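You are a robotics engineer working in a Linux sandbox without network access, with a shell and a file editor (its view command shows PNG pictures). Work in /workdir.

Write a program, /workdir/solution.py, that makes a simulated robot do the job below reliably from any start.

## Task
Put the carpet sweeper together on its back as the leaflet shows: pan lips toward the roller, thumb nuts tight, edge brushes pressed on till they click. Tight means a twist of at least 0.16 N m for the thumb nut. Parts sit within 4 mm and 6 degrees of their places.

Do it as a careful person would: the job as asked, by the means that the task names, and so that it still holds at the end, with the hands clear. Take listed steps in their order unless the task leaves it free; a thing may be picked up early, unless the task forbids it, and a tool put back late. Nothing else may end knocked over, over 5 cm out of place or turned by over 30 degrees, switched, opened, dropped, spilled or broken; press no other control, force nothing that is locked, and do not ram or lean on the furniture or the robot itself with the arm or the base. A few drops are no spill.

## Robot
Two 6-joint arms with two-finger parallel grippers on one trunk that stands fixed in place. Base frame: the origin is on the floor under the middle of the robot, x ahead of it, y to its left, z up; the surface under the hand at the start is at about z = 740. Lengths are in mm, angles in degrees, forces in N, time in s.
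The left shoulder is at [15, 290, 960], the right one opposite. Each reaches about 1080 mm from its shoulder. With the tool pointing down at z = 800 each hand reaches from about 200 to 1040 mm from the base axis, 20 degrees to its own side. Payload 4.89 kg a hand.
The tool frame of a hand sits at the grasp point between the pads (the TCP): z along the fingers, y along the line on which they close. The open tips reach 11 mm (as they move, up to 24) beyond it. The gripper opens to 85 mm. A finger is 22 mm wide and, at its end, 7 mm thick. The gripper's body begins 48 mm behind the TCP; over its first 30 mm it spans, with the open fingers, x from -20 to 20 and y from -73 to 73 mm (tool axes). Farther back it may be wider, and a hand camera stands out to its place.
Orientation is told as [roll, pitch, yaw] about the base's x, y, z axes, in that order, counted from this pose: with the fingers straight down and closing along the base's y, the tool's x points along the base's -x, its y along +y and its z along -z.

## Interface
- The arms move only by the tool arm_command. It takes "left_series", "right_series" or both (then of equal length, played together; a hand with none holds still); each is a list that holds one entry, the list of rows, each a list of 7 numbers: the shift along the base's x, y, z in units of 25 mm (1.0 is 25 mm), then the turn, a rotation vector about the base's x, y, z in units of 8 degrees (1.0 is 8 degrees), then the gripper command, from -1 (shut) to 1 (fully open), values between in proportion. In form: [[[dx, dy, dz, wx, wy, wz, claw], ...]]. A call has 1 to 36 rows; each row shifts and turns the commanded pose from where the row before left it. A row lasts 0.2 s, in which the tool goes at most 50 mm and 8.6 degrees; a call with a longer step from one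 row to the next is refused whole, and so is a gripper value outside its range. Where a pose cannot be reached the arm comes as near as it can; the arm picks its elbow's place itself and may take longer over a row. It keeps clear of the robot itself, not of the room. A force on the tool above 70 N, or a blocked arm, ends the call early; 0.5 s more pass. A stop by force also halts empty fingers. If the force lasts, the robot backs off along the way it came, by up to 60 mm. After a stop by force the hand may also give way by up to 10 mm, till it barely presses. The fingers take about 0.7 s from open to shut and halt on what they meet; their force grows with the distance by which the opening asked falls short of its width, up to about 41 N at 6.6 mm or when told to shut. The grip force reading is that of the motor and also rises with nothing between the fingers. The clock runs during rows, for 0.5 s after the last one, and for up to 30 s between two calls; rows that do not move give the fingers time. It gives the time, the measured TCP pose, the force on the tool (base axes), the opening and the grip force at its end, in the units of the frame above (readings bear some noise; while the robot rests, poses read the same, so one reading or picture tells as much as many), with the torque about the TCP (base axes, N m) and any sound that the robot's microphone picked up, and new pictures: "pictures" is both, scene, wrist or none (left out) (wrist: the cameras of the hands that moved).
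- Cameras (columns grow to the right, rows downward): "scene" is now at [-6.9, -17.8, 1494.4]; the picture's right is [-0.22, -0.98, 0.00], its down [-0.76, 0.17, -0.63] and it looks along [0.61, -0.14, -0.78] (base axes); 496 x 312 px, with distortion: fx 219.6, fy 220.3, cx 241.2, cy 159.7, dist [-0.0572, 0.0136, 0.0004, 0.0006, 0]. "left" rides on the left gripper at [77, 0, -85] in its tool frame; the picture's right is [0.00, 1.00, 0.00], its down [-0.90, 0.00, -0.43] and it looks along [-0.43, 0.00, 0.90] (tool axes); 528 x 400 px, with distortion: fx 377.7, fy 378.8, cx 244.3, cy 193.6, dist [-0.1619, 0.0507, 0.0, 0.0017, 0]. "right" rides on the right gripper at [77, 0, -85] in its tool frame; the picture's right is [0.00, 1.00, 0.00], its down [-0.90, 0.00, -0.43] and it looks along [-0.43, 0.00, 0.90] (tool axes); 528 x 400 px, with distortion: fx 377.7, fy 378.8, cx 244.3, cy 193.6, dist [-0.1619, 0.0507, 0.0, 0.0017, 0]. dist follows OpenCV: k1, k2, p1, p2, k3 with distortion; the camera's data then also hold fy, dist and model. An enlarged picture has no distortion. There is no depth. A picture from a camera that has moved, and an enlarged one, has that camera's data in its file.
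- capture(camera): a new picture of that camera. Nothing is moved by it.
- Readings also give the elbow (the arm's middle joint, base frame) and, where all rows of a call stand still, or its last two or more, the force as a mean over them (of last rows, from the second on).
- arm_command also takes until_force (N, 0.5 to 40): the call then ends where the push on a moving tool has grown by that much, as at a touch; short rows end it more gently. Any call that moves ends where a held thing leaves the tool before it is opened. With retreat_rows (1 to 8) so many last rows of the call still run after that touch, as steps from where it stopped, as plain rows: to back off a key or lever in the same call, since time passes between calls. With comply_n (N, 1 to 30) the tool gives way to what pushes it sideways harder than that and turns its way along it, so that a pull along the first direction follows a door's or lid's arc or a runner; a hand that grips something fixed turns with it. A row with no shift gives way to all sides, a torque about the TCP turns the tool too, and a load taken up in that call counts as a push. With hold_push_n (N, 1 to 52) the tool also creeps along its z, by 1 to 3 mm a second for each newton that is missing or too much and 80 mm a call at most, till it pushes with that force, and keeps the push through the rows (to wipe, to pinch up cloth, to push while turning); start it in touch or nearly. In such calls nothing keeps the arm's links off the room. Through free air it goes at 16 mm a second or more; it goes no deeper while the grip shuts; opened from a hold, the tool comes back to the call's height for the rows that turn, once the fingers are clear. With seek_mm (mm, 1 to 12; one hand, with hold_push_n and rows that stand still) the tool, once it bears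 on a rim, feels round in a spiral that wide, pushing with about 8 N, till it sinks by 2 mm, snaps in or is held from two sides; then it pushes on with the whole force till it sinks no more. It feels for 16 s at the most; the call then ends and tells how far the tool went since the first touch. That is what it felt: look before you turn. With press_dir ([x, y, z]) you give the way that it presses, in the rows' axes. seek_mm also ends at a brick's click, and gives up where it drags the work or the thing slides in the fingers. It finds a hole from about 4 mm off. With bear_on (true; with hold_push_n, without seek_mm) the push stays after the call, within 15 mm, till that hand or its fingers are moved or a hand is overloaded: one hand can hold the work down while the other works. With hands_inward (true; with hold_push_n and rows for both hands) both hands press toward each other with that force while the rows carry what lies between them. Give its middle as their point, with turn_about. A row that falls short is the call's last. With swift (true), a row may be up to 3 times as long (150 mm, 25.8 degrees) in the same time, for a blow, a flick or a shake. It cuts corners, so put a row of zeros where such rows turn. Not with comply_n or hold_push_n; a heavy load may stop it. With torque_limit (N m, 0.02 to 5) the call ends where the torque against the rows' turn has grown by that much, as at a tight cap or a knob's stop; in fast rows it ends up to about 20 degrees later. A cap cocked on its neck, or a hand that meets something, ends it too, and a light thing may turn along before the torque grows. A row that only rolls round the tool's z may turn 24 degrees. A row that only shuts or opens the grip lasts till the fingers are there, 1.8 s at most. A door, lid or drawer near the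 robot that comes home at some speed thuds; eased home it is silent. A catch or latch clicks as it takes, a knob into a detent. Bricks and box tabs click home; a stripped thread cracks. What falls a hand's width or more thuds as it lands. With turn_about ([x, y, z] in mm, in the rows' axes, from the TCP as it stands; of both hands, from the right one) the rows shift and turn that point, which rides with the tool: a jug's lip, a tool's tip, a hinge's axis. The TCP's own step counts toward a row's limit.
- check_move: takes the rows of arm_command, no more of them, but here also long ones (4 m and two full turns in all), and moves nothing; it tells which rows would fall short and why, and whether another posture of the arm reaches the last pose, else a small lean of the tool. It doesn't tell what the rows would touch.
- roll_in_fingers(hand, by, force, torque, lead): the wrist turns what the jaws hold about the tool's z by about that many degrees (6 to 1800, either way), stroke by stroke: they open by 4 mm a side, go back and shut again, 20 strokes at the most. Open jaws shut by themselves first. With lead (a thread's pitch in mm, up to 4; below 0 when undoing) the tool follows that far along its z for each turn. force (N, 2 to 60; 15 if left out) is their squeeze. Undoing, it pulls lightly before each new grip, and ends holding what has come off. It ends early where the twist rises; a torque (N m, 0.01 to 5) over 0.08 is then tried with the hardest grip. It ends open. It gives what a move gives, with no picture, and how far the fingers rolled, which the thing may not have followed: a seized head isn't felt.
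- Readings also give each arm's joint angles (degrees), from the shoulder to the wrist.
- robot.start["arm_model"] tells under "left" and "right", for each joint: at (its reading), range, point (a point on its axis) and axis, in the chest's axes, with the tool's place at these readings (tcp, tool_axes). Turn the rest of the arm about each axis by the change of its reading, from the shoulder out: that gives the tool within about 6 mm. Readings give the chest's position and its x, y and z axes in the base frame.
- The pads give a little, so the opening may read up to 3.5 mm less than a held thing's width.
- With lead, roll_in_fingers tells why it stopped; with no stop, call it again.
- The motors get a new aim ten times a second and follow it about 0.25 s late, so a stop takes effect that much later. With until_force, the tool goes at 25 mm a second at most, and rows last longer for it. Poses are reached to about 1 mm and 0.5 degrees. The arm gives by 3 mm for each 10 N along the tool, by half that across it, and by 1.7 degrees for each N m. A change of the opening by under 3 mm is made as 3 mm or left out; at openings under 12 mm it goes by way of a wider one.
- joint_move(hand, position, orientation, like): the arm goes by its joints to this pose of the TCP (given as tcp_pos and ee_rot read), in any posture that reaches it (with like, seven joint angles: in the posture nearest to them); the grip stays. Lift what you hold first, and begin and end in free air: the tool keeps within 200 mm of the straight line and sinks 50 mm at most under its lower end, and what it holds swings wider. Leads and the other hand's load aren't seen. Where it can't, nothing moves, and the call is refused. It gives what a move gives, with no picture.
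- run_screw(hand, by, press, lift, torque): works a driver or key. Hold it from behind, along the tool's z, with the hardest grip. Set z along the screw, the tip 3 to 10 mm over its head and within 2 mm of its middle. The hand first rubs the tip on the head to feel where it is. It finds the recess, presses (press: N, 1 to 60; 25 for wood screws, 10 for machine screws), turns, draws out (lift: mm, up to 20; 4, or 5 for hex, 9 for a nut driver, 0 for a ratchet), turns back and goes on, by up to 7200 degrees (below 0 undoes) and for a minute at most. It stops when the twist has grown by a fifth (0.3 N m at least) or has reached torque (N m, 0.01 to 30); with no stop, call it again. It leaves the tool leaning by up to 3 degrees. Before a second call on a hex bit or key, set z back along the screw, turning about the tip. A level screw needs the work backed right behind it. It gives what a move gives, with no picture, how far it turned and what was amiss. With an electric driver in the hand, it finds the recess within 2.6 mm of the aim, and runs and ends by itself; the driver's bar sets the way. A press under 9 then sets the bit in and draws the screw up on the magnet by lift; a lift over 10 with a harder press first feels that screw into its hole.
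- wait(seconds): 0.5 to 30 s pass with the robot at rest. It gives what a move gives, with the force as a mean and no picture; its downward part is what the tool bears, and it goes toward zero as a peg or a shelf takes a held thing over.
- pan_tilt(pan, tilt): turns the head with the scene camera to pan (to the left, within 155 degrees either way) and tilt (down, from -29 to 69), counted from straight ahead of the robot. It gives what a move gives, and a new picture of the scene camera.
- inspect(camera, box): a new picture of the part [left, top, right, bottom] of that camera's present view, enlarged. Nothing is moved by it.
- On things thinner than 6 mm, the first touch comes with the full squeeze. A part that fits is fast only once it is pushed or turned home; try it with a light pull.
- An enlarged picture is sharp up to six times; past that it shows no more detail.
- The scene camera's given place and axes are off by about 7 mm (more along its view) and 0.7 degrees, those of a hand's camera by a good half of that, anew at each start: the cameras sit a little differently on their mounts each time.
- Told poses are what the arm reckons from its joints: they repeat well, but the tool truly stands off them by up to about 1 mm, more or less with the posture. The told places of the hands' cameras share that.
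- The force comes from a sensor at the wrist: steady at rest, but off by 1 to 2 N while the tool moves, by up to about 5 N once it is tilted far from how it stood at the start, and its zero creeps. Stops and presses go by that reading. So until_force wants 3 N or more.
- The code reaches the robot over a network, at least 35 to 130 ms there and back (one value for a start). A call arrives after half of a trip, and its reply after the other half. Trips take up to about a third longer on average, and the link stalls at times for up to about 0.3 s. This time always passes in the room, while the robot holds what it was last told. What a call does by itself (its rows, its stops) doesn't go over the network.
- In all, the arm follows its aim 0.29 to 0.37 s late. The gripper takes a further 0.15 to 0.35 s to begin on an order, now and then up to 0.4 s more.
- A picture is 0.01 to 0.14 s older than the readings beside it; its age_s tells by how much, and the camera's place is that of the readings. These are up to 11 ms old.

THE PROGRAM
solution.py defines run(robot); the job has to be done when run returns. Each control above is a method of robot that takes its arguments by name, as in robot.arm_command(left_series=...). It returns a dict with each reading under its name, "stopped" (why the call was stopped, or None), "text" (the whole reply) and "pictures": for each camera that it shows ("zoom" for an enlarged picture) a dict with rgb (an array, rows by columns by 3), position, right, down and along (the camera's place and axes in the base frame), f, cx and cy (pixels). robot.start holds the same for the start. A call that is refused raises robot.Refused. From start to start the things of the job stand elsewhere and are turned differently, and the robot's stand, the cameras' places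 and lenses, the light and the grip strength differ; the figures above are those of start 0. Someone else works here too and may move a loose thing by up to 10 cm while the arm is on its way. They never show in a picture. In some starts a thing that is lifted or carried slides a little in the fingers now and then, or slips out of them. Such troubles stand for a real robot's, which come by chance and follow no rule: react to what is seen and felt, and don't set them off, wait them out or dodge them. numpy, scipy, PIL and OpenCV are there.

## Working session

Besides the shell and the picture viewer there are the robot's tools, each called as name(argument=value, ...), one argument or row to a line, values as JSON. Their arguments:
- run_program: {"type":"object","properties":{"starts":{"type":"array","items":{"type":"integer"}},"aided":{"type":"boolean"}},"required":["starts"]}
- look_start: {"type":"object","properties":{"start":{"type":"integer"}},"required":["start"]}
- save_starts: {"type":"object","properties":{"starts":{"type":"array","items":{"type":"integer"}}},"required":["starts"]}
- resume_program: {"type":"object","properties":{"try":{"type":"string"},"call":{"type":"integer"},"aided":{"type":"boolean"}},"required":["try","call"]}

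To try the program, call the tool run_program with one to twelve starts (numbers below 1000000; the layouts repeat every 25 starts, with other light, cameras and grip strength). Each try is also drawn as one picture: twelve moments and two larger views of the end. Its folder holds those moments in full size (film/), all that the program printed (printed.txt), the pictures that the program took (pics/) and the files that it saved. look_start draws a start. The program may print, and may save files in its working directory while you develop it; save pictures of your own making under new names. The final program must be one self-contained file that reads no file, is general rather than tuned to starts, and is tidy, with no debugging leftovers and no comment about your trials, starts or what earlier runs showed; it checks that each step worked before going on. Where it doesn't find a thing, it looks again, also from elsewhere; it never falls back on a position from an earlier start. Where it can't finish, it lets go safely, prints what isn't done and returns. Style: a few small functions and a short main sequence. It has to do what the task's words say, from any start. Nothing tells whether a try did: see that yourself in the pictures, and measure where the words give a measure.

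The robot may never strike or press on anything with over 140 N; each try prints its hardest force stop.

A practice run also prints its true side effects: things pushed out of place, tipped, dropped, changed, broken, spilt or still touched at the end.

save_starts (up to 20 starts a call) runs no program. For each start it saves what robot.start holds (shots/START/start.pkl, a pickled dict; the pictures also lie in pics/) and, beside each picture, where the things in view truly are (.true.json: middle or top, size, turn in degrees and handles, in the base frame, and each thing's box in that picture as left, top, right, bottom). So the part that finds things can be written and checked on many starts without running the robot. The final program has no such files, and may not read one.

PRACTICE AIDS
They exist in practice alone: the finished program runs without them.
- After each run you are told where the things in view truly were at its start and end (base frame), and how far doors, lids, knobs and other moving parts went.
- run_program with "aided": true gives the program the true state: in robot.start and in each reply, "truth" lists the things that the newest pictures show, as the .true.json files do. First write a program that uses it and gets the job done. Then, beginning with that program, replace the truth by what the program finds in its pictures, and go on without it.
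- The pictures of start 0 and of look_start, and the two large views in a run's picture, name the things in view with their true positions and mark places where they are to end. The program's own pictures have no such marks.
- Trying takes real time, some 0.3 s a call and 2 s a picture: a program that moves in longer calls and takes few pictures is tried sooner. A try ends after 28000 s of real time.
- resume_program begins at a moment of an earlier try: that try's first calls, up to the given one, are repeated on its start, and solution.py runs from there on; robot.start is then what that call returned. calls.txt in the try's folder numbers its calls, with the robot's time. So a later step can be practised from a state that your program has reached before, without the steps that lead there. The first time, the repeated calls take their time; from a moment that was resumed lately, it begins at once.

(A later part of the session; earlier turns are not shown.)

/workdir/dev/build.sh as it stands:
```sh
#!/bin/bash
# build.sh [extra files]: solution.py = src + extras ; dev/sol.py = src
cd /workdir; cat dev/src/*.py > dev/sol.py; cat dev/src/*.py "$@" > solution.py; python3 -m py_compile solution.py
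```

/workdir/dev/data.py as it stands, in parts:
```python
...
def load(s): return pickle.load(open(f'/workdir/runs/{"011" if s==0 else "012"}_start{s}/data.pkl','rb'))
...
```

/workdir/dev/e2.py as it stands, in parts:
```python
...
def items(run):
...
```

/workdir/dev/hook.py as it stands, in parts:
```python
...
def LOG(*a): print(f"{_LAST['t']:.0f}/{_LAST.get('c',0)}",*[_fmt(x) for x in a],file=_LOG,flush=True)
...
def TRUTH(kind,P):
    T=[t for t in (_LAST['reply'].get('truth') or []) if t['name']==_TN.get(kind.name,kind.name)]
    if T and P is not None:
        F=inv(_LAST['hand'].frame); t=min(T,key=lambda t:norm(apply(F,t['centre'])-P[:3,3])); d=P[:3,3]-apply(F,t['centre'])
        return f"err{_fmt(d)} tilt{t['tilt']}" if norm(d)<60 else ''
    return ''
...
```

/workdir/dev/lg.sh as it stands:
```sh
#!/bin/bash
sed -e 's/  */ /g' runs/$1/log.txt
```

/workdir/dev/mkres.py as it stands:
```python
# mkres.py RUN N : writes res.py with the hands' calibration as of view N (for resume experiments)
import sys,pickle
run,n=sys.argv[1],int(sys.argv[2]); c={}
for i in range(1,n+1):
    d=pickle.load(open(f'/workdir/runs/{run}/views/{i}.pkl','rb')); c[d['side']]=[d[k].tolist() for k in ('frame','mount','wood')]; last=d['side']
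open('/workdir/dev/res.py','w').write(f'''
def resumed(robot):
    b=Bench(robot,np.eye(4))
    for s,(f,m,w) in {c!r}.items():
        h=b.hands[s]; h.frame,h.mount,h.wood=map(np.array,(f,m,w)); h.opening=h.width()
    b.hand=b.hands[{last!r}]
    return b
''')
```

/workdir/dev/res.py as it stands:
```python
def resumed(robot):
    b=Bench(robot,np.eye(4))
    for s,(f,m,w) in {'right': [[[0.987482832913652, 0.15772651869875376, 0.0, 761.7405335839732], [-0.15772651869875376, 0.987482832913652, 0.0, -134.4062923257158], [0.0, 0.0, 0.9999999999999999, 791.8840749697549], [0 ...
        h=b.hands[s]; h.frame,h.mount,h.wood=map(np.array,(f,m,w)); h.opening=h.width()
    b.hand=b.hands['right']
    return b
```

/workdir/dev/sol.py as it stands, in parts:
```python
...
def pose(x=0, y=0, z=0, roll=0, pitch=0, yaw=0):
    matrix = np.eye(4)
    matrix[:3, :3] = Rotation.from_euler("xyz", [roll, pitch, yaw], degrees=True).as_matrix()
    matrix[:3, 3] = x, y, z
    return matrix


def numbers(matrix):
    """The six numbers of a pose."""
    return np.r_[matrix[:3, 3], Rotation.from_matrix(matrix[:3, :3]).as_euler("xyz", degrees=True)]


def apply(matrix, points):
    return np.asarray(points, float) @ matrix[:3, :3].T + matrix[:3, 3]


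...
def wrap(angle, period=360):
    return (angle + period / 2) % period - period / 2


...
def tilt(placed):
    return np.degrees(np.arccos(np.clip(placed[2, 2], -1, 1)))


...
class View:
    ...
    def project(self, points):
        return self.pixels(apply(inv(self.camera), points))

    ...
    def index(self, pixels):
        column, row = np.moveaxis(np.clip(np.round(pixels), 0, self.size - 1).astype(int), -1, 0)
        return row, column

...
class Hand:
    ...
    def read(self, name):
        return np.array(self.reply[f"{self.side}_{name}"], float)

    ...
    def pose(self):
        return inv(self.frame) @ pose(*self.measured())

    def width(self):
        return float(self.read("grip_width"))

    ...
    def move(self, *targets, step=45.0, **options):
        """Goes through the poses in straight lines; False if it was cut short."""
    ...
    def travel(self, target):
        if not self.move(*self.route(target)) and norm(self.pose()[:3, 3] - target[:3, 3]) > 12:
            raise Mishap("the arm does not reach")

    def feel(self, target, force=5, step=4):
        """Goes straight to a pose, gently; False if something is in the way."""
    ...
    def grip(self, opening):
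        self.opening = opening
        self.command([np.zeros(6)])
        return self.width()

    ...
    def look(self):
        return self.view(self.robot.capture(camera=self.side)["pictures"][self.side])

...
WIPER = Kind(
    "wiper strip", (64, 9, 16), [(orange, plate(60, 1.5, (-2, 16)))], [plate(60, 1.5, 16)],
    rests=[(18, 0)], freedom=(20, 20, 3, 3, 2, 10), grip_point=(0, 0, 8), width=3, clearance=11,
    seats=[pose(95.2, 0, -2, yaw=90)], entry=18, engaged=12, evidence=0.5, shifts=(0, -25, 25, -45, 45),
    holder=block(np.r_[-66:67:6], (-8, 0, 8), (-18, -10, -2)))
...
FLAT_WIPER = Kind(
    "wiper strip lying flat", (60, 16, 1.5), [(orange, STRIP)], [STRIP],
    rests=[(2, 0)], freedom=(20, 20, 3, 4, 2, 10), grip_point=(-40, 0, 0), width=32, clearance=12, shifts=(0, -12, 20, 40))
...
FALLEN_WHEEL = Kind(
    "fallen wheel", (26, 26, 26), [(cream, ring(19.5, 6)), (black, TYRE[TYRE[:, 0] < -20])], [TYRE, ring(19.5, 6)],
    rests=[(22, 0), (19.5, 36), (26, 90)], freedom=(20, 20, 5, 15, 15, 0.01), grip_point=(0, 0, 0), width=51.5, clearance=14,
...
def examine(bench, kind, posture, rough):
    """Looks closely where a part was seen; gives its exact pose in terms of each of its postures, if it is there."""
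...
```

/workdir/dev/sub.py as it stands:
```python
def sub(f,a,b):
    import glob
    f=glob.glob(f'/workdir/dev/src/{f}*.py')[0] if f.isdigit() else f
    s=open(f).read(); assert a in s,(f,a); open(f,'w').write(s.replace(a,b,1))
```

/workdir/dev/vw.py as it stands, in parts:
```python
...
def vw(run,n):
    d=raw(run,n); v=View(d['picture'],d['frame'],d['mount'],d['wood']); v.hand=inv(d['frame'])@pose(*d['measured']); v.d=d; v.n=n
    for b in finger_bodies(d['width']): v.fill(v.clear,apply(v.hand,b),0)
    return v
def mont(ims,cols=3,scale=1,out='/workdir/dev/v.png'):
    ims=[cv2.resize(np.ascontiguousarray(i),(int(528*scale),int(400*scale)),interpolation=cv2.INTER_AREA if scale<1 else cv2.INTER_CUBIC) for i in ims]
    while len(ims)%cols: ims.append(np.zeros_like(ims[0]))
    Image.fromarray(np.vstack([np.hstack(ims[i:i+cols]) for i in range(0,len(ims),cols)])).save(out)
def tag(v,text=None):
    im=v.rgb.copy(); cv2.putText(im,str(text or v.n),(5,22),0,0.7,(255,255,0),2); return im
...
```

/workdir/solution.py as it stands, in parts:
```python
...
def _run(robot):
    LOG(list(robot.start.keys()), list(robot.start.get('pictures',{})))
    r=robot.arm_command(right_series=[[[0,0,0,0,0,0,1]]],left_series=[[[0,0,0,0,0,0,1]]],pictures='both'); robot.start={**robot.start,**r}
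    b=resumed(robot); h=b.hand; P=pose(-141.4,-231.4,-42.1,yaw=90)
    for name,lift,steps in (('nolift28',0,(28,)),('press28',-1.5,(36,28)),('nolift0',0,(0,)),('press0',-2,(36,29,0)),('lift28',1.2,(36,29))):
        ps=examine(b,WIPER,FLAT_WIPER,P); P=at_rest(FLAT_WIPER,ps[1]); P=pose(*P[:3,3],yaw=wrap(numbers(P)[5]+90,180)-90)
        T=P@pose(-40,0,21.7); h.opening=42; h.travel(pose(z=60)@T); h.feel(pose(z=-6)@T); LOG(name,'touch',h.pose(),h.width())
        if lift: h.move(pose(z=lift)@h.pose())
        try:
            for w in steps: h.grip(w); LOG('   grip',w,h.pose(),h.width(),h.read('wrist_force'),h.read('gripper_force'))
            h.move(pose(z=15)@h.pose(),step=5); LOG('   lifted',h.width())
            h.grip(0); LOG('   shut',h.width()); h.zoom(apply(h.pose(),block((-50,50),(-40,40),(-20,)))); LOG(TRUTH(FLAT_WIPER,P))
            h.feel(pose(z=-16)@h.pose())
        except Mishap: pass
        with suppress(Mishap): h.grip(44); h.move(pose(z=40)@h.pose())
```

```bash
cd /workdir; dev/lg.sh 021_start8 | grep -v -e refine -e MISHAP | sed -e 's/wiper strip lying flat/FLAT/g; s/\],\[[^]]*\])/])/' | cut -c1-150 | tail -n +2
```

```text
192/5 examine right v2 FLAT [-141.4 -231.4 -42.1] -> ([-141.5 -231.6 -42.6 -85.1 0.1 90]) err[0.4 0.3 -0.7] tilt90
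198/7 * r touch [-141.3 -191.6 -20.7 -0.1 0.1 -90] w 42.00 F [0.1 -0.1 0.9]
199/8 * r touch [-141.3 -191.6 -20.7 -0.1 0.1 -90] w 42.00 F [-0.1 -0.1 1.3]
199/8 nolift28 touch [-141.3 -191.6 -20.7 -0.1 0.1 -90] 42.00
201/9 grip 28 [-141.6 -191.7 -18.1 0.1 0.1 -90] 28.30 [-2.2 0.2 7] [3.9]
202/10 * r the held thing left the tool [-141.7 -191.6 -7.1 -0.1 0.1 -90] w 27.90 F [-0.1 0.2 -0.4]
213/16 examine right v4 FLAT [-141.5 -231.6 -42.6] -> ([-140.3 -231.8 -41.8 -84.1 0.2 89.4]) err[-0.3 -0.2 0.1] tilt90
224/18 * r touch [-139.9 -192.9 -20.7 -0.1 -0.2 -90.5] w 41.60 F [-1.2 -0.2 1.5]
226/19 * r touch [-139.8 -192.9 -20.7 -0.1 -0.2 -90.5] w 42.00 F [-1.1 -0.4 1]
226/19 press28 touch [-139.8 -192.9 -20.7 -0.1 -0.2 -90.5] 42.00
228/21 grip 36 [-139.5 -193.1 -20.3 0 0 -90.5] 36.00 [-1.4 -0.6 7.1] [0]
230/22 grip 28 [-141.2 -193 -17.2 0.2 0 -90.6] 27.20 [-6.9 0.2 13.2] [7.3]
231/23 * r the held thing left the tool [-141.5 -192.9 -5.2 0.2 0 -90.6] w 26.00 F [-0.6 0 -0.3]
242/29 examine right v6 FLAT [-140.3 -231.8 -41.8] -> ([-138.9 -231.6 -42.5 -85.1 0.1 88.9]) err[0.1 -0.2 -0.6] tilt90
253/31 * r touch [-138.8 -191.5 -20.9 0 0 -91] w 42.40 F [0.2 0.3 1]
254/32 * r touch [-138.7 -191.5 -20.9 0 0 -91] w 42.40 F [-0.1 0.2 0.7]
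254/32 nolift0 touch [-138.7 -191.5 -20.9 0 0 -91] 42.40
256/33 grip 0 [-139.7 -191.5 -16.4 -0.1 0.1 -91] 0.00 [-5 2.7 13.1] [39.7]
257/34 * r the held thing left the tool [-139.7 -192.7 -5.2 0 0 -91] w 0.00 F [-0.2 -0.5 -0.2]
268/40 examine right v8 FLAT [-138.9 -231.6 -42.5] -> ([-134.1 -232.1 -42.6 -85.9 -0.1 88.5]) err[0.6 0.7 -0.7] tilt90
280/42 * r touch [-134.1 -192 -20.6 0 -0.1 -91.3] w 42.40 F [0.2 0.4 0.1]
281/43 * r touch [-134 -191.9 -20.6 0 -0.1 -91.2] w 42.40 F [0.2 0 0.5]
281/43 press0 touch [-134 -191.9 -20.6 0 -0.1 -91.2] 42.40
284/45 grip 36 [-134.2 -191.9 -20.2 -0.1 0 -91.6] 36.40 [-1.4 -0.3 8.7] [0.3]
285/46 grip 29 [-134.1 -191.4 -18.2 0.2 0 -91.6] 28.30 [-3.7 -0.1 13.4] [10.1]
288/47 grip 0 [-140.1 -190.9 -12.5 -0.1 0 -92] 13.70 [-23.6 3.6 30.1] [41.7]
290/48 AIM off right [1.2 -0.4 3.9] F [0.2 -1.3 13.3]
290/48 lifted 3.20
290/49 shut 3.20
290/50 err[5.7 0.5 -15.7] tilt3
292/51 * r touch [-139.6 -191.2 6.4 0.5 0.1 -92.4] w 3.20 F [1 0.5 0.8]
303/57 examine right v11 FLAT [-134.1 -232.1 -42.6] -> ([-158.8 -231.3 -42.8 89.7 -0.3 88.4]) err[-0.6 0.1 -1] tilt90
315/59 * r touch [-157.2 -192.2 -20.7 -0.1 0 -91.9] w 42.40 F [-0.2 0.9 0.6]
316/60 * r touch [-157.5 -192.1 -20.8 0 0 -91.5] w 42.40 F [0.1 0.5 0.2]
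316/60 lift28 touch [-157.5 -192.1 -20.8 0 0 -91.5] 42.40
318/62 grip 36 [-157.4 -192 -20 0 0 -91.5] 36.40 [-0.2 -0.1 0] [0.1]
319/63 grip 29 [-158.3 -191.7 -17.2 0 0 -91.6] 27.60 [-2.9 0.9 4.4] [2.9]
320/64 * r the held thing left the tool [-158.3 -191.7 -6.2 0 0 -91.5] w 30.00 F [0.1 0.1 0.4]
```

```bash
cd /workdir/dev; python3 - <<'E'
from vw import *
ims=[tag(vw('021_start8',9))]
for run,n,P in (('021_start8',1,pose(-141.5,-231.6,-42.6,yaw=90)),('021_start8',2,pose(-141.5,-231.6,-42.6,yaw=90)),('021_start8',11,pose(-158.8,-231.3,-42.6,yaw=88.4)),('020_start0',35,pose(-167.6,-282.2,-36,yaw=90)),('020_start0',36,pose(-167.6,-282.2,-36,yaw=90))):
    v=vw(run,n); e=min((1,-1),key=lambda e:norm(apply(P,[60*e,0,0])-v.camera[:3,3])); c=v.project(apply(P,[56*e,0,0])).astype(int)
    ims.append(v.rgb[max(0,c[1]-45):c[1]+45,max(0,c[0]-60):c[0]+60])
mont(ims)
E
python3 - <<'E'
import json,glob,collections,numpy as np
d=collections.defaultdict(list)
for f in glob.glob('/workdir/shots/*/**/*.true.json',recursive=True)+glob.glob('/workdir/shots/*/*.true.json'):
    j=json.load(open(f)); j=j if isinstance(j,list) else j.get('things',j)
    for t in j: d[t['name']].append(t.get('size'))
for k,v in d.items(): print(k,len(v),v[0])
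E
```

```text
dust pan 120 [158.0, 56.0, 40.0]
brush roller 60 [224.0, 50.0, 50.0]
sweeper wheel 240 [44.0, 52.0, 52.0]
axle cover 120 [45.0, 186.0, 3.0]
wiper strip 60 [120.0, 3.0, 32.0]
thumb nut 240 [23.0, 23.0, 12.0]
edge brush 120 [29.0, 29.0, 28.0]
```

View /workdir/dev/v.png

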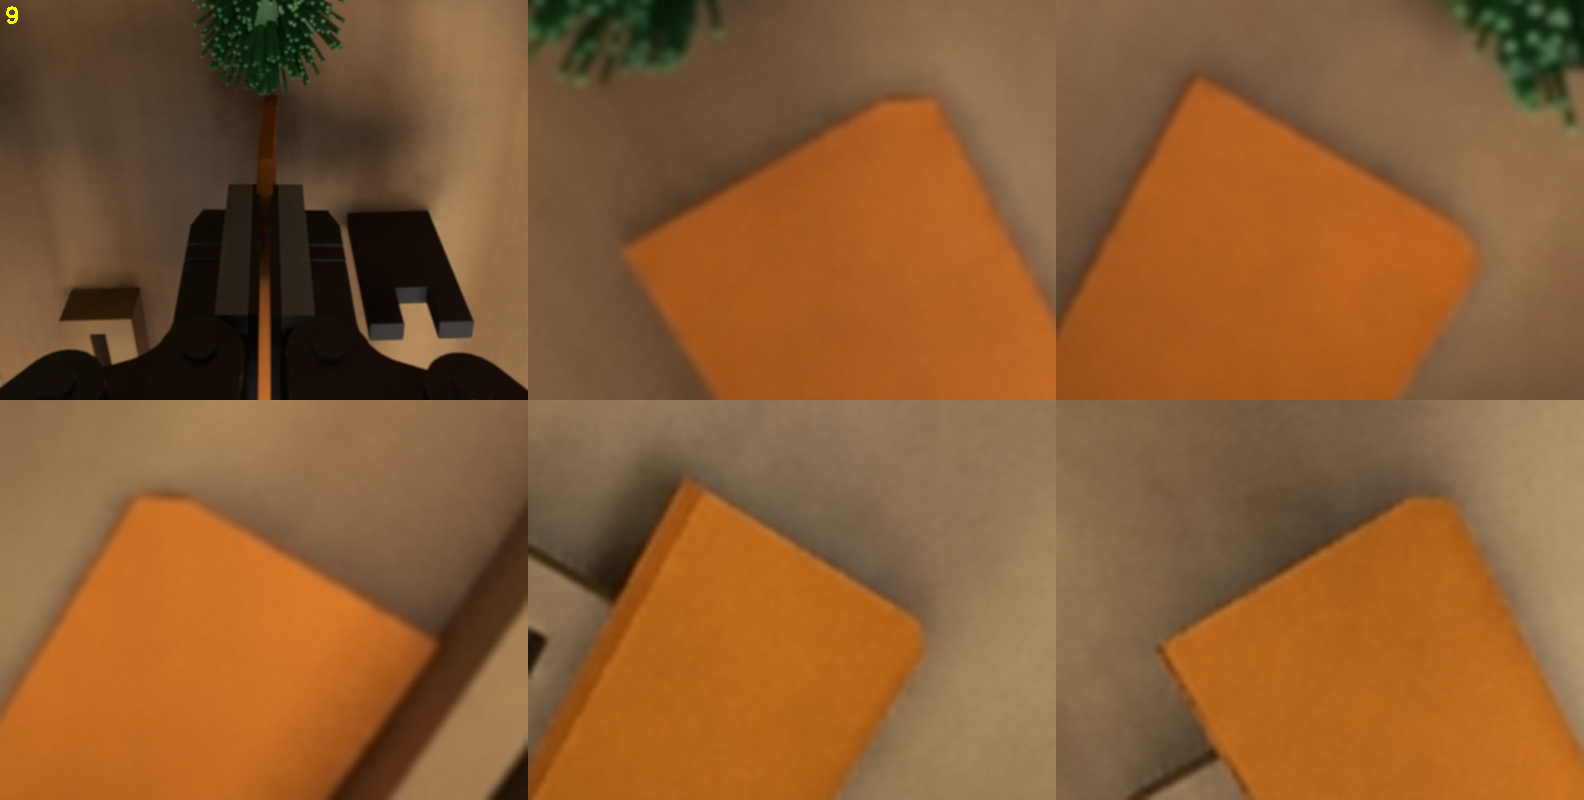

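```bash
cd /workdir
f(){ dev/lg.sh $1 | grep -v -e refine -e follow_sh -e "test drop" -e survey -e '\* . touch' -e in_hand -e insert | grep -v -e '> () $' | sed -e 's/fallen wheel/FW/g; s/\],\[[^]]*\])/])/; s/examine/ex/; s/something is in the fingers. way/INWAY/; s/\.[0-9]\b//g' | cut -c1-140; }; echo 19; f 020_start19 | tail -n 22; echo 2; f 020_start2 | tail -n +3 | grep -v -e took -e seen_at| head -70
```

```text
19
 hand.travel(pose(z=kind.entry + 22) @ plan.seat @ plan.grasp)
 ~~~~~~~~~~~^^^^^^^^^^^^^^^^^^^^^^^^^^^^^^^^^^^^^^^^^^^^^^^^^^
 File "solution.py", line 380, in travel
 if not self.move(*self.route(target)) and norm(self.pose()[:3, 3] - target[:3, 3]) > 12:
 ~~~~~~~~~^^^^^^^^^^^^^^^^^^^^^
 File "solution.py", line 1450, in _move
 r=_mv(self,*t,**k); e=self.pose()[:3,3]-t[-1][:3,3]
 File "solution.py", line 360, in move
 if self.command(rows[row:row + 36], **options):
 ~~~~~~~~~~~~^^^^^^^^^^^^^^^^^^^^^^^^^^^^^^^
 File "solution.py", line 338, in command
 self.reply = self.robot.arm_command(**{f"{self.side}_series": [series]}, **options)
 ~~~~~~~~~~~~~~~~~~~~~~^^^^^^^^^^^^^^^^^^^^^^^^^^^^^^^^^^^^^^^^^^^^^^^^
 File "solution.py", line 1384, in g
 o=f(**k); _LAST['reply']=o; _LAST['c']=_LAST.get('c',0)+1
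 ~~~~~~~~~~~~^^
Refused: row 2 steps farther than a row can; nothing moved

2
96/47 ex right v22 wheel [73 259 -14] -> ([74 259 -13 0 0 0]) err[0 0 -0] tilt11
96/47 plan Plan(-4,right,wheel,part[74 259 -13 0 0 0],grasp[0 0 34 0 0 0],seat[36 -103 -10 0 0 0])
108/54 DROPPED on purpose wheel (0,152,-8,25)
154/77 ex right v32 wheel [-10 257 -16] -> ([-11 260 -12 -0 -0 -179]) err[-0 1 0] tilt11
154/77 plan Plan(-4,right,wheel,part[-11 260 -12 0 0 -179],grasp[0 0 34 0 0 180],seat[36 -103 -10 0 0 -180])
186/100 DONE wheel [36 -103 -10]
197/105 ex left v37 wheel [-10 359 -16] -> ([-10 359 -12 -0 0 0]) err[-0 0 0] tilt11
197/105 plan Plan(-3,left,wheel,part[-10 359 -12 0 0 0],grasp[0 0 34 0 0 0],seat[-36 -103 -10 0 0 0])
211/112 DROPPED on purpose wheel (26,332,15,45)
249/134 ex right v47 wheel [-3 160 -16] -> ([-2 160 -17 0 0 -179]) err[0 0 0] tilt6
249/134 plan Plan(23,right,wheel,part[-2 160 -17 0 0 -179],grasp[0 0 34 0 0 180],seat[-36 -103 -10 0 0 -180])
271/148 DONE wheel [-36 -103 -10]
294/161 ex left v56 wheel [74 359 -15] -> ([75 360 -13 -0 0 -1]) err[0 0 -0] tilt11
294/161 plan Plan(135,left,wheel,part[75 360 -13 0 0 -1],grasp[8 0 32 0 24 0],seat[36 103 -10 0 0 0])
309/169 DROPPED on purpose wheel (30,262,15,-45)
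350/192 ex left v66 FW [12 213 -19] -> ([15 213 -23 55 0 152]) err[-0 0 1] tilt111
350/192 plan Plan(269,left,FW,part[15 213 -23 0 34 -117],grasp[-16 0 5 0 72 180],seatNone)
360/196 MISHAP INWAY left [25 233 5 0 37 62] w 64.30
414/227 ex left v80 FW [13 213 -20] -> ([15 213 -23 54 0 152]) err[-0 0 1] tilt111
414/227 plan Plan(311,left,FW,part[15 213 -23 0 35 -117],grasp[-14 0 8 0 -60 0],seatNone)
424/231 MISHAP INWAY left [22 227 9 -0 -25 -117] w 64.30
492/267 ex right v96 wheel [-123 -306 -14] -> ([-120 -337 -18 0 -0 92]) 
492/267 plan Plan(448,right,wheel,part[-120 -337 -18 0 0 92],grasp[0 0 34 0 0 180],seat[36 103 -10 0 0 -180])
498/270 MISHAP INWAY right [-120 -337 36 -0 0 -88] w 23.70
564/306 ex left v112 wheel [-17 370 -14] -> () err[-58 5 10] tilt73
574/314 ex left v116 FW [13 211 -20] -> ([15 213 -24 55 0 151]) err[-0 0 0] tilt111
574/314 plan Plan(352,left,FW,part[15 213 -24 0 34 -118],grasp[-12 0 11 0 -48 0],seatNone)
574/314 drag_out FW [15 213 -24 0 34 -118]
586/319 MISHAP the FW had to be moved first left [69 191 14 -0 -0 -0] w 0.00
636/347 ex left v128 wheel [49 194 -17] -> ([50 196 -17 0 0 54]) err[-0 1 0] tilt141
636/347 plan Plan(141,left,wheel,part[50 196 -17 0 0 54],grasp[4 0 34 0 12 0],seat[36 103 -10 0 0 0])
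659/362 DONE wheel [36 103 -10]
670/367 ex right v133 wheel [-125 -341 -14] -> ([-121 -322 -5 7 0 89]) 
670/367 plan Plan(342,right,wheel,part[-121 -322 -5 7 0 89],grasp[-4 0 34 0 -12 0],seat[-36 103 -10 0 0 0])
682/371 MISHAP INWAY right [-115 -329 39 7 -11 88] w 23.70
723/394 ex right v143 wheel [-130 -291 -15] -> ([-118 -305 -31 -2 0 93]) 
723/394 plan Plan(64,right,wheel,part[-118 -305 -31 0 0 93],grasp[0 0 34 0 0 180],seat[-36 103 -10 0 0 -180])
734/398 MISHAP INWAY right [-116 -304 35 0 0 -86] w 23.70
792/430 ex left v157 wheel [58 321 -15] -> () err[17 -43 8] tilt73
802/434 TIMEOUT
```

```bash
cd /workdir; cat > dev/f.sh <<'E'
#!/bin/bash
/workdir/dev/lg.sh $1 | grep -v -e refine -e follow_sh -e "test drop" -e survey -e '\* . touch' -e in_hand -e insert -e took -e fit_shell -e ' touch -\?[0-9]' | grep -v -e '> () $' | sed -e 's/fallen wheel/FW/g; s/wiper strip lying flat/FLAT/g; s/wiper strip/W/g; s/\],\[[^]]*\])/])/; s/examine/ex/; s/something is in the fingers. way/INWAY/; s/\.[0-9]\b//g; s/,part\[[^]]*\]//; s/,seat\[[^]]*\]/,S/; s/axle cover/cover/; s/edge brush/brush/; s/dust pan/pan/; s/thumb nut/nut/' | cut -c1-150
E
chmod +x dev/f.sh; echo 12; dev/f.sh 020_start12 | tail -n 16; echo 1; dev/f.sh 020_start1 | tail -n 12; echo 3;  dev/f.sh 020_start3 | grep -v "heard" | tail -n 50
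```

```text
12
397/205 MISHAP INWAY left [72 279 20 55 -6 48] w 24.40
441/228 ex left v82 FW [28 319 -20] -> ([29 320 -23 54 0 57]) err[0 0 0] tilt89
441/228 plan Plan(133,left,wheel,grasp[4 0 34 0 12 0],S)
441/228 drag_out wheel [29 320 -23 54 0 57]
454/233 MISHAP the wheel had to be moved first left [30 380 16 -0 -0 -0] w 0.00
503/261 ex left v94 FW [28 319 -21] -> ([28 319 -23 55 0 63]) err[0 -0 0] tilt86
503/261 plan Plan(110,left,wheel,grasp[-8 0 32 0 -24 0],S)
511/264 MISHAP INWAY left [67 274 23 57 -13 43] w 24.40
561/291 ex left v106 FW [28 320 -21] -> ([29 319 -24 55 0 63]) err[0 -0 -0] tilt86
561/291 plan Plan(152,left,wheel,grasp[4 0 34 0 12 0],S)
592/307 seen_at v109 [35 102 -9 0 0 0] err[0 -0 0] tilt79
592/307 DONE wheel [36 103 -10]
611/316 ex right v113 wheel [-90 -270 -21] -> ([-92 -269 -22 0 -0 89]) 
611/316 plan Plan(421,right,wheel,grasp[4 0 34 0 -12 180],S)
622/320 MISHAP INWAY right [-92 -260 38 -0 -11 -90] w 23.60
802/412 TIMEOUT
1
262/130 plan Plan(2,left,cover,grasp[-42 0 17 0 0 0],S)
284/137 DROPPED on purpose cover 92.75
333/165 ex left v59 cover [-54 179 -29] -> ([-54 179 -28 -37 0 1]) err[0 -1 1] tilt37
362/183 ex left v67 cover [-48 181 -36] -> ([-54 179 -29 -37 0 1]) err[0 -1 1] tilt37
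393/201 ex left v75 cover [-51 178 -34] -> ([-54 179 -29 -37 0 1]) err[0 -1 1] tilt37
393/201 plan Plan(inf,left,cover,graspNone,seatNone)
393/201 drag_out cover [-54 179 -29 -37 0 1]
406/206 MISHAP the cover had to be moved first left [-114 180 -19 -0 0 -0] w 0.00
447/233 ex right v87 cover [-60 178 -45] -> ([-62 177 -42 0 -0 179]) err[-0 0 0] tilt0
447/233 plan Plan(35,right,cover,grasp[78 0 20 0 0 180],S)
463/240 DROPPED on purpose cover 43.83
607/329 FAILED no cover was found that the hands can take
3
93/47 ex right v22 pan [72 -297 -28] -> ([76 -300 -23 -1 0 90]) err[-0 -0 0] tilt0
93/47 plan Plan(229,right,pan,grasp[-3 0 23 0 12 180],S)
109/55 DROPPED on purpose pan 76.92
147/79 ex right v32 pan [-16 -300 -25] -> ([-16 -300 -23 -0 -0 90]) err[-0 -1 0] tilt0
147/79 plan Plan(238,right,pan,grasp[-3 0 23 0 -12 0],S)
162/87 DROPPED on purpose pan 45.08
214/116 ex left v44 pan [-4 -258 -25] -> ([-3 -257 -24 -1 -0 88]) err[0 -0 -0] tilt0
214/116 plan Plan(236,left,pan,grasp[-3 0 23 0 -12 0],S)
229/124 DROPPED on purpose pan 37.64
277/152 ex left v56 pan [-4 -205 -28] -> ([-1 -206 -35 -6 0 89]) err[-4 -0 -23] tilt49
277/152 plan Plan(8,left,pan,grasp[0 0 23 0 0 0],S)
287/155 MISHAP INWAY left [-3 -207 10 -7 0 89] w 68.50
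326/178 ex left v66 pan [-9 -204 -28] -> ([1 -207 -11 -45 0 89]) err[-0 -1 0] tilt48
326/178 plan Plan(105,left,pan,grasp[-3 0 23 0 12 180],S)
332/181 MISHAP INWAY left [-40 -217 38 46 8 -82] w 68.50
376/208 ex left v78 pan [-7 -210 -25] -> ([1 -207 -13 -45 0 89]) err[0 -1 -1] tilt48
376/208 plan Plan(115,left,pan,grasp[0 0 23 0 0 0],S)
376/208 drag_out pan [1 -207 -13 -45 0 89]
387/213 MISHAP the pan had to be moved first left [0 -213 45 -0 0 0] w 0.00
428/237 ex left v88 pan [-4 -207 -25] -> ([2 -207 -12 -45 0 89]) err[1 -1 -0] tilt48
428/237 plan Plan(113,left,pan,grasp[0 0 23 0 0 0],S)
436/242 MISHAP INWAY left [-26 -206 17 -45 0 89] w 68.50
482/269 ex left v100 pan [-10 -212 -26] -> ([2 -208 -12 -45 0 89]) err[1 -2 -0] tilt48
482/269 plan Plan(130,left,pan,grasp[-3 0 23 0 12 180],S)
491/272 MISHAP INWAY left [-39 -220 37 45 8 -82] w 68.50
532/295 ex left v110 pan [-6 -205 -26] -> ([2 -207 -13 -45 0 89]) err[1 -1 -1] tilt48
532/295 plan Plan(142,left,pan,grasp[3 0 23 0 12 0],S)
532/295 drag_out pan [2 -207 -13 -45 0 89]
542/300 MISHAP the pan had to be moved first left [2 -210 45 -0 -0 0] w 0.00
570/319 FAILED gave up pan
582/325 ex left v120 pan [-8 -204 -28] -> ([1 -207 -12 -45 0 89]) err[-0 0 -0] tilt48
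582/325 plan Plan(137,left,pan,grasp[-6 0 22 0 24 180],S)
588/328 MISHAP INWAY left [-38 -226 40 47 16 -73] w 68.50
632/355 ex left v132 pan [-6 -210 -25] -> ([2 -207 -12 -44 0 89]) err[0 -0 -0] tilt48
632/355 plan Plan(147,left,pan,grasp[6 0 22 0 24 0],S)
649/363 DROPPED on purpose pan 41.79
690/387 ex left v142 pan [16 -172 -15] -> ([23 -205 0 11 -7 30]) err[6 -7 3] tilt36
690/387 plan Plan(28,left,pan,grasp[3 0 23 0 12 0],S)
699/391 MISHAP the pan is not between the fingers left [27 -211 37 10 3 32] w 15.10
743/418 ex left v152 pan [23 -193 -18] -> ([32 -223 -5 9 0 28]) err[7 -15 6] tilt47
743/418 plan Plan(83,left,pan,grasp[0 0 23 0 0 0],S)
752/422 MISHAP INWAY left [34 -227 21 8 0 28] w 68.50
792/445 ex left v162 pan [15 -187 -9] -> ([32 -222 -6 10 0 28]) err[7 -14 5] tilt46
792/445 plan Plan(109,left,pan,grasp[6 0 22 0 24 0],S)
792/445 drag_out pan [32 -222 -6 10 0 28]
800/448 TIMEOUT
```

```bash
cd /workdir/dev; python3 - <<'E'
from sub import sub
sub('30','norm(change[3:]) / 8, 1)','abs(change[3:]).sum() / 8.4, 1)')
E
cat > x1.py <<'E'
def _run(robot):
    r=robot.arm_command(right_series=[[[0,0,0,0,0,0,1]]],left_series=[[[0,0,0,0,0,0,1]]],pictures='both'); robot.start={**robot.start,**r}
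    b=resumed(robot); h=b.hand; P=pose(-141.4,-231.4,-42.1,yaw=90)
    for x,lift,steps in ((-40,-2,(36,29,0)),(0,-2,(36,29,0)),(-52,-2,(36,29,0)),(-40,-2,(35,29,23,17,0)),(-40,-3.5,(35,29,23,17,0)),(-52,-2,(33,29,25,21,17,13,0)),(-40,-3.5,(29,0)),(-40,0,(35,29,23,17,0))):
        ps=examine(b,WIPER,FLAT_WIPER,P); P=ps[1]; P=pose(*P[:2,3],-42.5,yaw=wrap(numbers(P)[5]+90,180)-90)
        T=P@pose(x,0,21.7); h.opening=42; h.travel(pose(z=70)@T); h.feel(pose(z=-6)@T); LOG('TRY',x,lift,'touch',h.pose())
        if lift: h.move(pose(z=lift)@h.pose())
        try:
            for w in steps: h.grip(w); LOG('   grip',w,h.pose()[:3,3],h.width(),h.read('wrist_force'))
            h.move(pose(z=25)@h.pose(),step=8); LOG('   lifted',h.width())
            h.look(); LOG(TRUTH(FLAT_WIPER,h.pose()@pose(-x)))
            h.move(pose(-140,-225,25,yaw=-90)@pose(x)); h.feel(pose(z=-40)@h.pose())
        except Mishap: pass
        with suppress(Mishap): h.grip(60)
        with suppress(Mishap): h.move(pose(z=50)@h.pose())
E
./build.sh dev/hook.py dev/res.py dev/x1.py
```

```text
(no output)
```

resume_program(
  try="020_start8",
  call=94,
  aided=true,
)

```text
start 8: the program ran to its end; ended at 419 s after 114 calls; force stops 0; side effects: none; picture: runs/022_start8/film.png
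truly, at the start (base frame, mm): dust pan middle [860.0, -475.0, 767.0], turned 147.0 degrees; dust pan middle [699.0, -428.0, 769.0], turned -99.0 degrees; brush roller middle [610.0, -409.0, 780.0], turned -99.0 degrees; sweeper wheel middle [891.0, 210.0, 780.0], turned -99.0 degrees; sweeper wheel middle [875.0, 111.0, 780.0], turned -99.0 degrees; sweeper wheel middle [807.0, 223.0, 780.0], turned -99.0 degrees; sweeper wheel middle [791.0, 124.0, 780.0], turned -99.0 degrees; axle cover middle [710.0, 188.0, 760.0], turned -9.0 degrees; axle cover middle [631.0, 200.0, 760.0], turned -9.0 degrees; wiper strip middle [530.0, -402.0, 767.0], turned -99.0 degrees; thumb nut middle [653.0, 55.0, 755.0], turned -99.0 degrees; thumb nut middle [839.0, 45.0, 755.0], turned -65.0 degrees; thumb nut middle [782.0, 74.0, 755.0], turned 128.0 degrees; thumb nut middle [595.0, 83.0, 755.0], turned 62.0 degrees; edge brush middle [516.0, -128.0, 752.0], turned 47.0 degrees; edge brush middle [520.0, -269.0, 763.0], turned -42.0 degrees
truly, at the end (base frame, mm): dust pan middle [700.0, -428.0, 769.0], turned -99.0 degrees; brush roller middle [762.0, -135.0, 783.0], turned -99.0 degrees; sweeper wheel middle [891.0, 210.0, 780.0], turned -99.0 degrees; sweeper wheel middle [875.0, 111.0, 780.0], turned -99.0 degrees; sweeper wheel middle [807.0, 223.0, 780.0], turned -99.0 degrees; sweeper wheel middle [792.0, 124.0, 780.0], turned -99.0 degrees; axle cover middle [710.0, 187.0, 760.0], turned -9.0 degrees; axle cover middle [631.0, 200.0, 760.0], turned -9.0 degrees; wiper strip middle [589.0, -337.0, 750.0], turned -115.0 degrees; thumb nut middle [654.0, 55.0, 755.0], turned -99.0 degrees; thumb nut middle [839.0, 45.0, 755.0], turned -65.0 degrees; thumb nut middle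 [782.0, 74.0, 755.0], turned 128.0 degrees; thumb nut middle [595.0, 83.0, 755.0], turned 62.0 degrees; edge brush middle [516.0, -128.0, 752.0], turned 47.0 degrees; edge brush middle [520.0, -270.0, 763.0], turned -42.0 degrees; edge brush middle [553.0, -44.0, 763.0], turned -125.0 degrees
fitted 0 mishaps 8 real 768
```

```bash
cd /workdir; dev/lg.sh 022_start8 | grep -v -e refine -e MISHAP -e '\* r touch' | sed -e 's/wiper strip lying flat/FLAT/g; s/\],\[[^]]*\])/])/; s/^[0-9/]* //; s/examine.*->//' | cut -c1-120
```

```text
 ([-141.5 -231.5 -42.5 -86 0.1 90]) err[0.5 0.4 -0.6] tilt90
TRY -40 -2 touch [-141.3 -191.2 -20.8 0 0.1 -89.9]
grip 36 [-141.8 -191.4 -20] 35.20 [-2.5 0.7 7.8]
* r the held thing left the tool [-141.5 -191 -16.6 0.3 0 -89.9] w 28.30 F [-1 0 1.3]
 ([-135.9 -232.5 -42.1 -84.7 0.1 90.4]) err[0 -0.6 -0.2] tilt90
TRY 0 -2 touch [-135 -232.7 -20.8 -0.1 0 -89.5]
grip 36 [-134.7 -232.7 -19.9] 35.20 [-1.3 -0.3 7.3]
grip 29 [-135.2 -232.4 -19] 30.80 [-2.4 0.4 9.2]
grip 0 [-136.7 -232.7 -16.6] 0.00 [-8.3 1 17.9]
* r the held thing left the tool [-136.7 -232.6 1.9 0 -0.2 -89.3] w 0.00 F [-0.1 0.1 0.1]
 ([-133.5 -231.6 -41.7 -84.7 -0.2 91.2]) err[0.2 1 0.2] tilt90
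TRY -52 -2 touch [-134.8 -179.9 -20.8 0.1 0.1 -88.7]
grip 36 [-134.3 -180 -19.9] 34.50 [-1.5 0.1 7.5]
* r the held thing left the tool [-134.5 -179.5 -18.1 0.5 -0.1 -89.1] w 29.60 F [-2 1 2.5]
 ([-135.3 -230.3 -41.9 -84.5 0 85.1]) err[-0.3 0.5 0] tilt90
TRY -40 -2 touch [-131.5 -190.6 -20.8 0.1 -0.1 -94.9]
grip 35 [-131.8 -190.2 -19.8] 32.00 [-3.1 -0.1 8.7]
grip 29 [-132.6 -190.2 -18.6] 30.00 [-6.6 0.4 13.8]
grip 23 [-134.3 -189.8 -16.7] 25.20 [-13.1 1.6 19]
grip 17 [-136.7 -189.4 -15.8] 19.60 [-19 2.6 21.2]
grip 0 [-132.8 -189.6 -16.6] 0.00 [-6.1 1.8 18.5]
* r the held thing left the tool [-132.6 -189.6 2.1 0.2 0.2 -94.7] w 0.00 F [-0.3 0 -0.6]
 ([-136.1 -230.1 -42.6 -87.5 -0.2 83.3]) err[0.1 -0.1 -0.7] tilt90
TRY -40 -3.50 touch [-132 -189.8 -20.7 0 -0.2 -96.7]
AIM off right [0.2 -0.1 3.4] F [-1.2 -0.7 7.7]
grip 35 [-131.4 -189.7 -20.1] 35.60 [-0.7 -0.4 11.1]
grip 29 [-132 -189.4 -18.4] 29.60 [-4.5 0 15.6]
grip 23 [-133.9 -189.2 -16.9] 25.20 [-10.4 2 21]
grip 17 [-135.9 -188.5 -15.6] 20.00 [-17.9 2.8 25.1]
grip 0 [-139.7 -187.6 -14.8] 10.80 [-30.1 6.2 30.4]
* r the held thing left the tool [-133.3 -188.7 -16 0 0.2 -96.7] w 0.00 F [-0.5 -0.2 2.4]
 ([-136.3 -229.4 -42.6 -86.4 -0.1 82]) err[-0.2 0.6 -0.7] tilt90
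TRY -52 -2 touch [-128.7 -178 -20.8 0 0.2 -98.1]
grip 33 [-127.8 -178.1 -19.8] 32.40 [-0.6 0.3 6.8]
grip 29 [-128.8 -177.8 -18.2] 29.60 [-3.5 0.9 10.6]
grip 25 [-130.1 -177.4 -17.1] 26.80 [-7.3 0.1 14.6]
grip 21 [-131.4 -177.1 -16.4] 23.70 [-11.5 3.6 18.4]
grip 17 [-132.5 -176.8 -16] 18.90 [-15.6 3.3 20.2]
grip 13 [-128.4 -177.7 -16.3] 13.30 [-2.2 -0.1 14.8]
grip 0 [-128.5 -177.3 -16.7] 0.00 [-1.5 0.5 15]
* r the held thing left the tool [-129.1 -177.5 1.8 0 0.1 -97.7] w 0.00 F [-0.3 0.3 -0.1]
 ([-138.1 -228.3 -41.5 89.4 -0.3 76.3]) err[-0.6 -0.2 0.3] tilt90
TRY -40 -3.50 touch [-129.4 -189.6 -20.9 0 0.3 -103.7]
AIM off right [0 0 3.5] F [-1.3 0 8]
grip 29 [-129.4 -189.6 -19.5] 30.80 [-3.3 0.3 13.4]
grip 0 [-131.2 -188.9 -16.7] 0.00 [-10.8 1.9 21.8]
* r the held thing left the tool [-130.7 -189.4 -0.9 0 -0.4 -104.1] w 0.00 F [-1 -0.1 0.4]
 ([-138.2 -227.4 -42.6 -86.1 -0.1 74.7]) err[0.4 -0.1 -0.7] tilt90
TRY -40 0 touch [-128.2 -190.5 -20.9 0 0 -105.2]
grip 35 [-128.3 -190.4 -20] 35.20 [-0.1 -0.2 2.7]
grip 29 [-129.7 -189.9 -17.7] 28.30 [-5.7 2.3 9.9]
* r the held thing left the tool [-131.7 -189.1 -15.9 -0.2 0.1 -105.4] w 22.80 F [-2.5 0.2 3]
```

```bash
cd /workdir/dev; python3 - <<'E'
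s=open('x1.py').read()
i=s.index('((-40,-2'); j=s.index(':\n        ps=')
s=s[:i]+"((-40,0,(31,)),(-40,0,(30,)),(-52,0,(30.5,)),(-40,-2,(30.5,)),(-52,0,(31.5,)),(-40,0,(30.5,)),(-40,0,(31,)))"+s[j:]
s=s.replace("h.read('wrist_force'))","h.read('wrist_force'),h.read('gripper_force'))").replace("LOG('   lifted',h.width())","LOG('   lifted',h.width(),h.read('gripper_force'))").replace("pose(z=-40)@h.pose()","pose(z=-50)@h.pose()").replace("grip(60)","grip(44)")
open('x1.py','w').write(s)
E
./build.sh dev/hook.py dev/res.py dev/x1.py
```

```text
(no output)
```

resume_program(
  try="020_start8",
  call=94,
  aided=true,
)

```text
start 8: the program ran to its end; ended at 402 s after 107 calls; force stops 0; side effects: none; picture: runs/023_start8/film.png
truly, at the start (base frame, mm): dust pan middle [860.0, -475.0, 767.0], turned 147.0 degrees; dust pan middle [699.0, -428.0, 769.0], turned -99.0 degrees; brush roller middle [610.0, -409.0, 780.0], turned -99.0 degrees; sweeper wheel middle [891.0, 210.0, 780.0], turned -99.0 degrees; sweeper wheel middle [875.0, 111.0, 780.0], turned -99.0 degrees; sweeper wheel middle [807.0, 223.0, 780.0], turned -99.0 degrees; sweeper wheel middle [791.0, 124.0, 780.0], turned -99.0 degrees; axle cover middle [710.0, 188.0, 760.0], turned -9.0 degrees; axle cover middle [631.0, 200.0, 760.0], turned -9.0 degrees; wiper strip middle [530.0, -402.0, 767.0], turned -99.0 degrees; thumb nut middle [653.0, 55.0, 755.0], turned -99.0 degrees; thumb nut middle [839.0, 45.0, 755.0], turned -65.0 degrees; thumb nut middle [782.0, 74.0, 755.0], turned 128.0 degrees; thumb nut middle [595.0, 83.0, 755.0], turned 62.0 degrees; edge brush middle [516.0, -128.0, 752.0], turned 47.0 degrees; edge brush middle [520.0, -269.0, 763.0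], turned -42.0 degrees
truly, at the end (base frame, mm): dust pan middle [699.0, -428.0, 769.0], turned -99.0 degrees; brush roller middle [761.0, -135.0, 783.0], turned -99.0 degrees; sweeper wheel middle [891.0, 210.0, 780.0], turned -99.0 degrees; sweeper wheel middle [875.0, 111.0, 780.0], turned -99.0 degrees; sweeper wheel middle [807.0, 223.0, 780.0], turned -99.0 degrees; sweeper wheel middle [791.0, 124.0, 780.0], turned -99.0 degrees; axle cover middle [710.0, 188.0, 760.0], turned -9.0 degrees; axle cover middle [630.0, 200.0, 760.0], turned -9.0 degrees; wiper strip middle [586.0, -341.0, 750.0], turned -100.0 degrees; thumb nut middle [653.0, 55.0, 755.0], turned -99.0 degrees; thumb nut middle [839.0, 45.0, 755.0], turned -65.0 degrees; thumb nut middle [782.0, 74.0, 755.0], turned 128.0 degrees; thumb nut middle [595.0, 83.0, 755.0], turned 62.0 degrees; edge brush middle [516.0, -128.0, 752.0], turned 47.0 degrees; edge brush middle [520.0, -269.0, 763.0], turned -42.0 degrees; edge brush middle [552.0, -44.0, 763.0], turned -125.0 degrees
fitted 0 mishaps 0 real 659
```

```bash
cd /workdir; dev/lg.sh 023_start8 | grep -v -e refine -e MISHAP -e '\* r touch' -e examine | sed -e 's/^[0-9/]* //' | cut -c1-120
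```

```text
TRY -40 0 touch [-141.3 -191.2 -20.8 -0.1 0 -90.1]
grip 31 [-141.7 -191.3 -19] 31.20 [-2 -0.2 4.7] [1.2]
lifted 30.80 [0]
err[-0.9 0.3 47.8] tilt90
TRY -40 0 touch [-142.3 -191 -20.7 0 -0.1 -90.1]
grip 30 [-141.7 -190.9 -19.1] 30.40 [-0.6 0 4] [0.8]
lifted 30.00 [0.1]
err[-0.2 0.9 47.6] tilt90
TRY -52 0 touch [-140.5 -178.7 -20.9 0 0 -90.5]
grip 30.50 [-140.3 -178.8 -19] 30.80 [-1.4 -0.1 4.8] [3.4]
lifted 30.40 [0.1]
err[-0.7 0.6 47.7] tilt90
TRY -40 -2 touch [-140 -190.7 -20.8 0 0 -90.7]
grip 30.50 [-139.5 -190.8 -19.3] 31.20 [-0.2 0.8 7.7] [5.5]
lifted 30.40 [0]
err[-0.7 1.2 46.8] tilt90
TRY -52 0 touch [-138.7 -180.6 -20.8 0 0 -91.1]
grip 31.50 [-138.6 -180.5 -19.6] 32.00 [-0.2 -0.1 3.6] [0.2]
lifted 32.00 [0.1]
err[-0.1 -1.3 46.8] tilt90
TRY -40 0 touch [-139.2 -191.2 -20.6 -0.1 0 -91.1]
grip 30.50 [-138.9 -191.5 -18.6] 30.80 [-0.2 0.4 5.6] [2.3]
lifted 30.40 [0]
err[-0.1 -0.8 48.2] tilt90
TRY -40 0 touch [-140.2 -190.6 -21 0.1 -0.1 -91]
grip 31 [-139.7 -190.6 -19.4] 30.80 [1.1 -0.5 2.8] [0.3]
lifted 30.80 [0.1]
err[0.1 1.1 47.4] tilt90
```

```bash
cd /workdir/dev; cat > x1.py <<'E'
def _run(robot):
    r=robot.arm_command(right_series=[[[0,0,0,0,0,0,1]]],left_series=[[[0,0,0,0,0,0,1]]],pictures='both'); robot.start={**robot.start,**r}
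    b=resumed(robot); h=b.hand; P=pose(-141.4,-231.4,-42.1,yaw=90)
    def tl(): h.look(); return TRUTH(FLAT_WIPER,P)
    for x,over in ((-40,2),(-40,3),(-40,4),(-50,1),(-50,2.5),(-50,3.5),(-30,5)):
        ps=examine(b,WIPER,FLAT_WIPER,P); Q=ps[1]; P=pose(*Q[:2,3],-42.5,yaw=wrap(numbers(Q)[5]+90,180)-90)
        s=-np.sign(Q[:3,2]@P[:3,1])
        T=P@pose(x,s*(6+over),21.7); h.opening=44; h.travel(pose(z=70)@T); h.feel(pose(z=-6)@T); LOG('TRY',x,over,s,tilt(Q),'touch',h.pose()[:3,3],h.width(),tl())
        T=pose(z=-1.5)@h.pose(); h.move(T); LOG('   pressed',h.pose()[:3,3],tl())
        try:
            for w in (36,30,24,18):
                h.opening=w; h.move(T@pose(y=-s*(44-w)/2,z=max(0,30-w)*.3),until_force=40); LOG('   grip',w,h.pose()[:3,3],h.width(),h.read('wrist_force'),tl() if w==30 else '')
            h.grip(0)
            h.move(pose(z=25)@h.pose(),step=8); LOG('   lifted',h.width())
            h.look(); LOG(TRUTH(FLAT_WIPER,h.pose()@pose(-x)))
            h.move(pose(-140,-225,25,yaw=-90)@pose(x)); h.feel(pose(z=-40)@h.pose())
        except Mishap: pass
        with suppress(Mishap): h.grip(60)
        with suppress(Mishap): h.move(pose(z=50)@h.pose())
E
./build.sh dev/hook.py dev/res.py dev/x1.py
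```

```text
(no output)
```

resume_program(
  try="020_start8",
  call=94,
  aided=true,
)

```text
start 8: the program ran to its end; ended at 386 s after 125 calls; force stops 0; side effects: none; picture: runs/024_start8/film.png
truly, at the start (base frame, mm): dust pan middle [860.0, -475.0, 767.0], turned 147.0 degrees; dust pan middle [699.0, -428.0, 769.0], turned -99.0 degrees; brush roller middle [610.0, -409.0, 780.0], turned -99.0 degrees; sweeper wheel middle [891.0, 210.0, 780.0], turned -99.0 degrees; sweeper wheel middle [875.0, 111.0, 780.0], turned -99.0 degrees; sweeper wheel middle [807.0, 223.0, 780.0], turned -99.0 degrees; sweeper wheel middle [791.0, 124.0, 780.0], turned -99.0 degrees; axle cover middle [710.0, 188.0, 760.0], turned -9.0 degrees; axle cover middle [631.0, 200.0, 760.0], turned -9.0 degrees; wiper strip middle [530.0, -402.0, 767.0], turned -99.0 degrees; thumb nut middle [653.0, 55.0, 755.0], turned -99.0 degrees; thumb nut middle [839.0, 45.0, 755.0], turned -65.0 degrees; thumb nut middle [782.0, 74.0, 755.0], turned 128.0 degrees; thumb nut middle [595.0, 83.0, 755.0], turned 62.0 degrees; edge brush middle [516.0, -128.0, 752.0], turned 47.0 degrees; edge brush middle [520.0, -269.0, 763.0], turned -42.0 degrees
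truly, at the end (base frame, mm): dust pan middle [699.0, -428.0, 769.0], turned -99.0 degrees; brush roller middle [762.0, -135.0, 783.0], turned -99.0 degrees; sweeper wheel middle [891.0, 210.0, 780.0], turned -99.0 degrees; sweeper wheel middle [875.0, 111.0, 780.0], turned -99.0 degrees; sweeper wheel middle [807.0, 223.0, 780.0], turned -99.0 degrees; sweeper wheel middle [791.0, 124.0, 780.0], turned -99.0 degrees; axle cover middle [710.0, 188.0, 760.0], turned -9.0 degrees; axle cover middle [631.0, 200.0, 760.0], turned -9.0 degrees; wiper strip middle [599.0, -336.0, 761.0], turned -99.0 degrees; thumb nut middle [653.0, 55.0, 755.0], turned -99.0 degrees; thumb nut middle [839.0, 45.0, 755.0], turned -65.0 degrees; thumb nut middle [782.0, 74.0, 755.0], turned 128.0 degrees; thumb nut middle [595.0, 83.0, 755.0], turned 62.0 degrees; edge brush middle [516.0, -128.0, 752.0], turned 47.0 degrees; edge brush middle [520.0, -269.0, 763.0], turned -42.0 degrees; edge brush middle [553.0, -44.0, 763.0], turned -125.0 degrees
EXC IndexError('list index out of range')
fitted 0 mishaps 3 real 941
```

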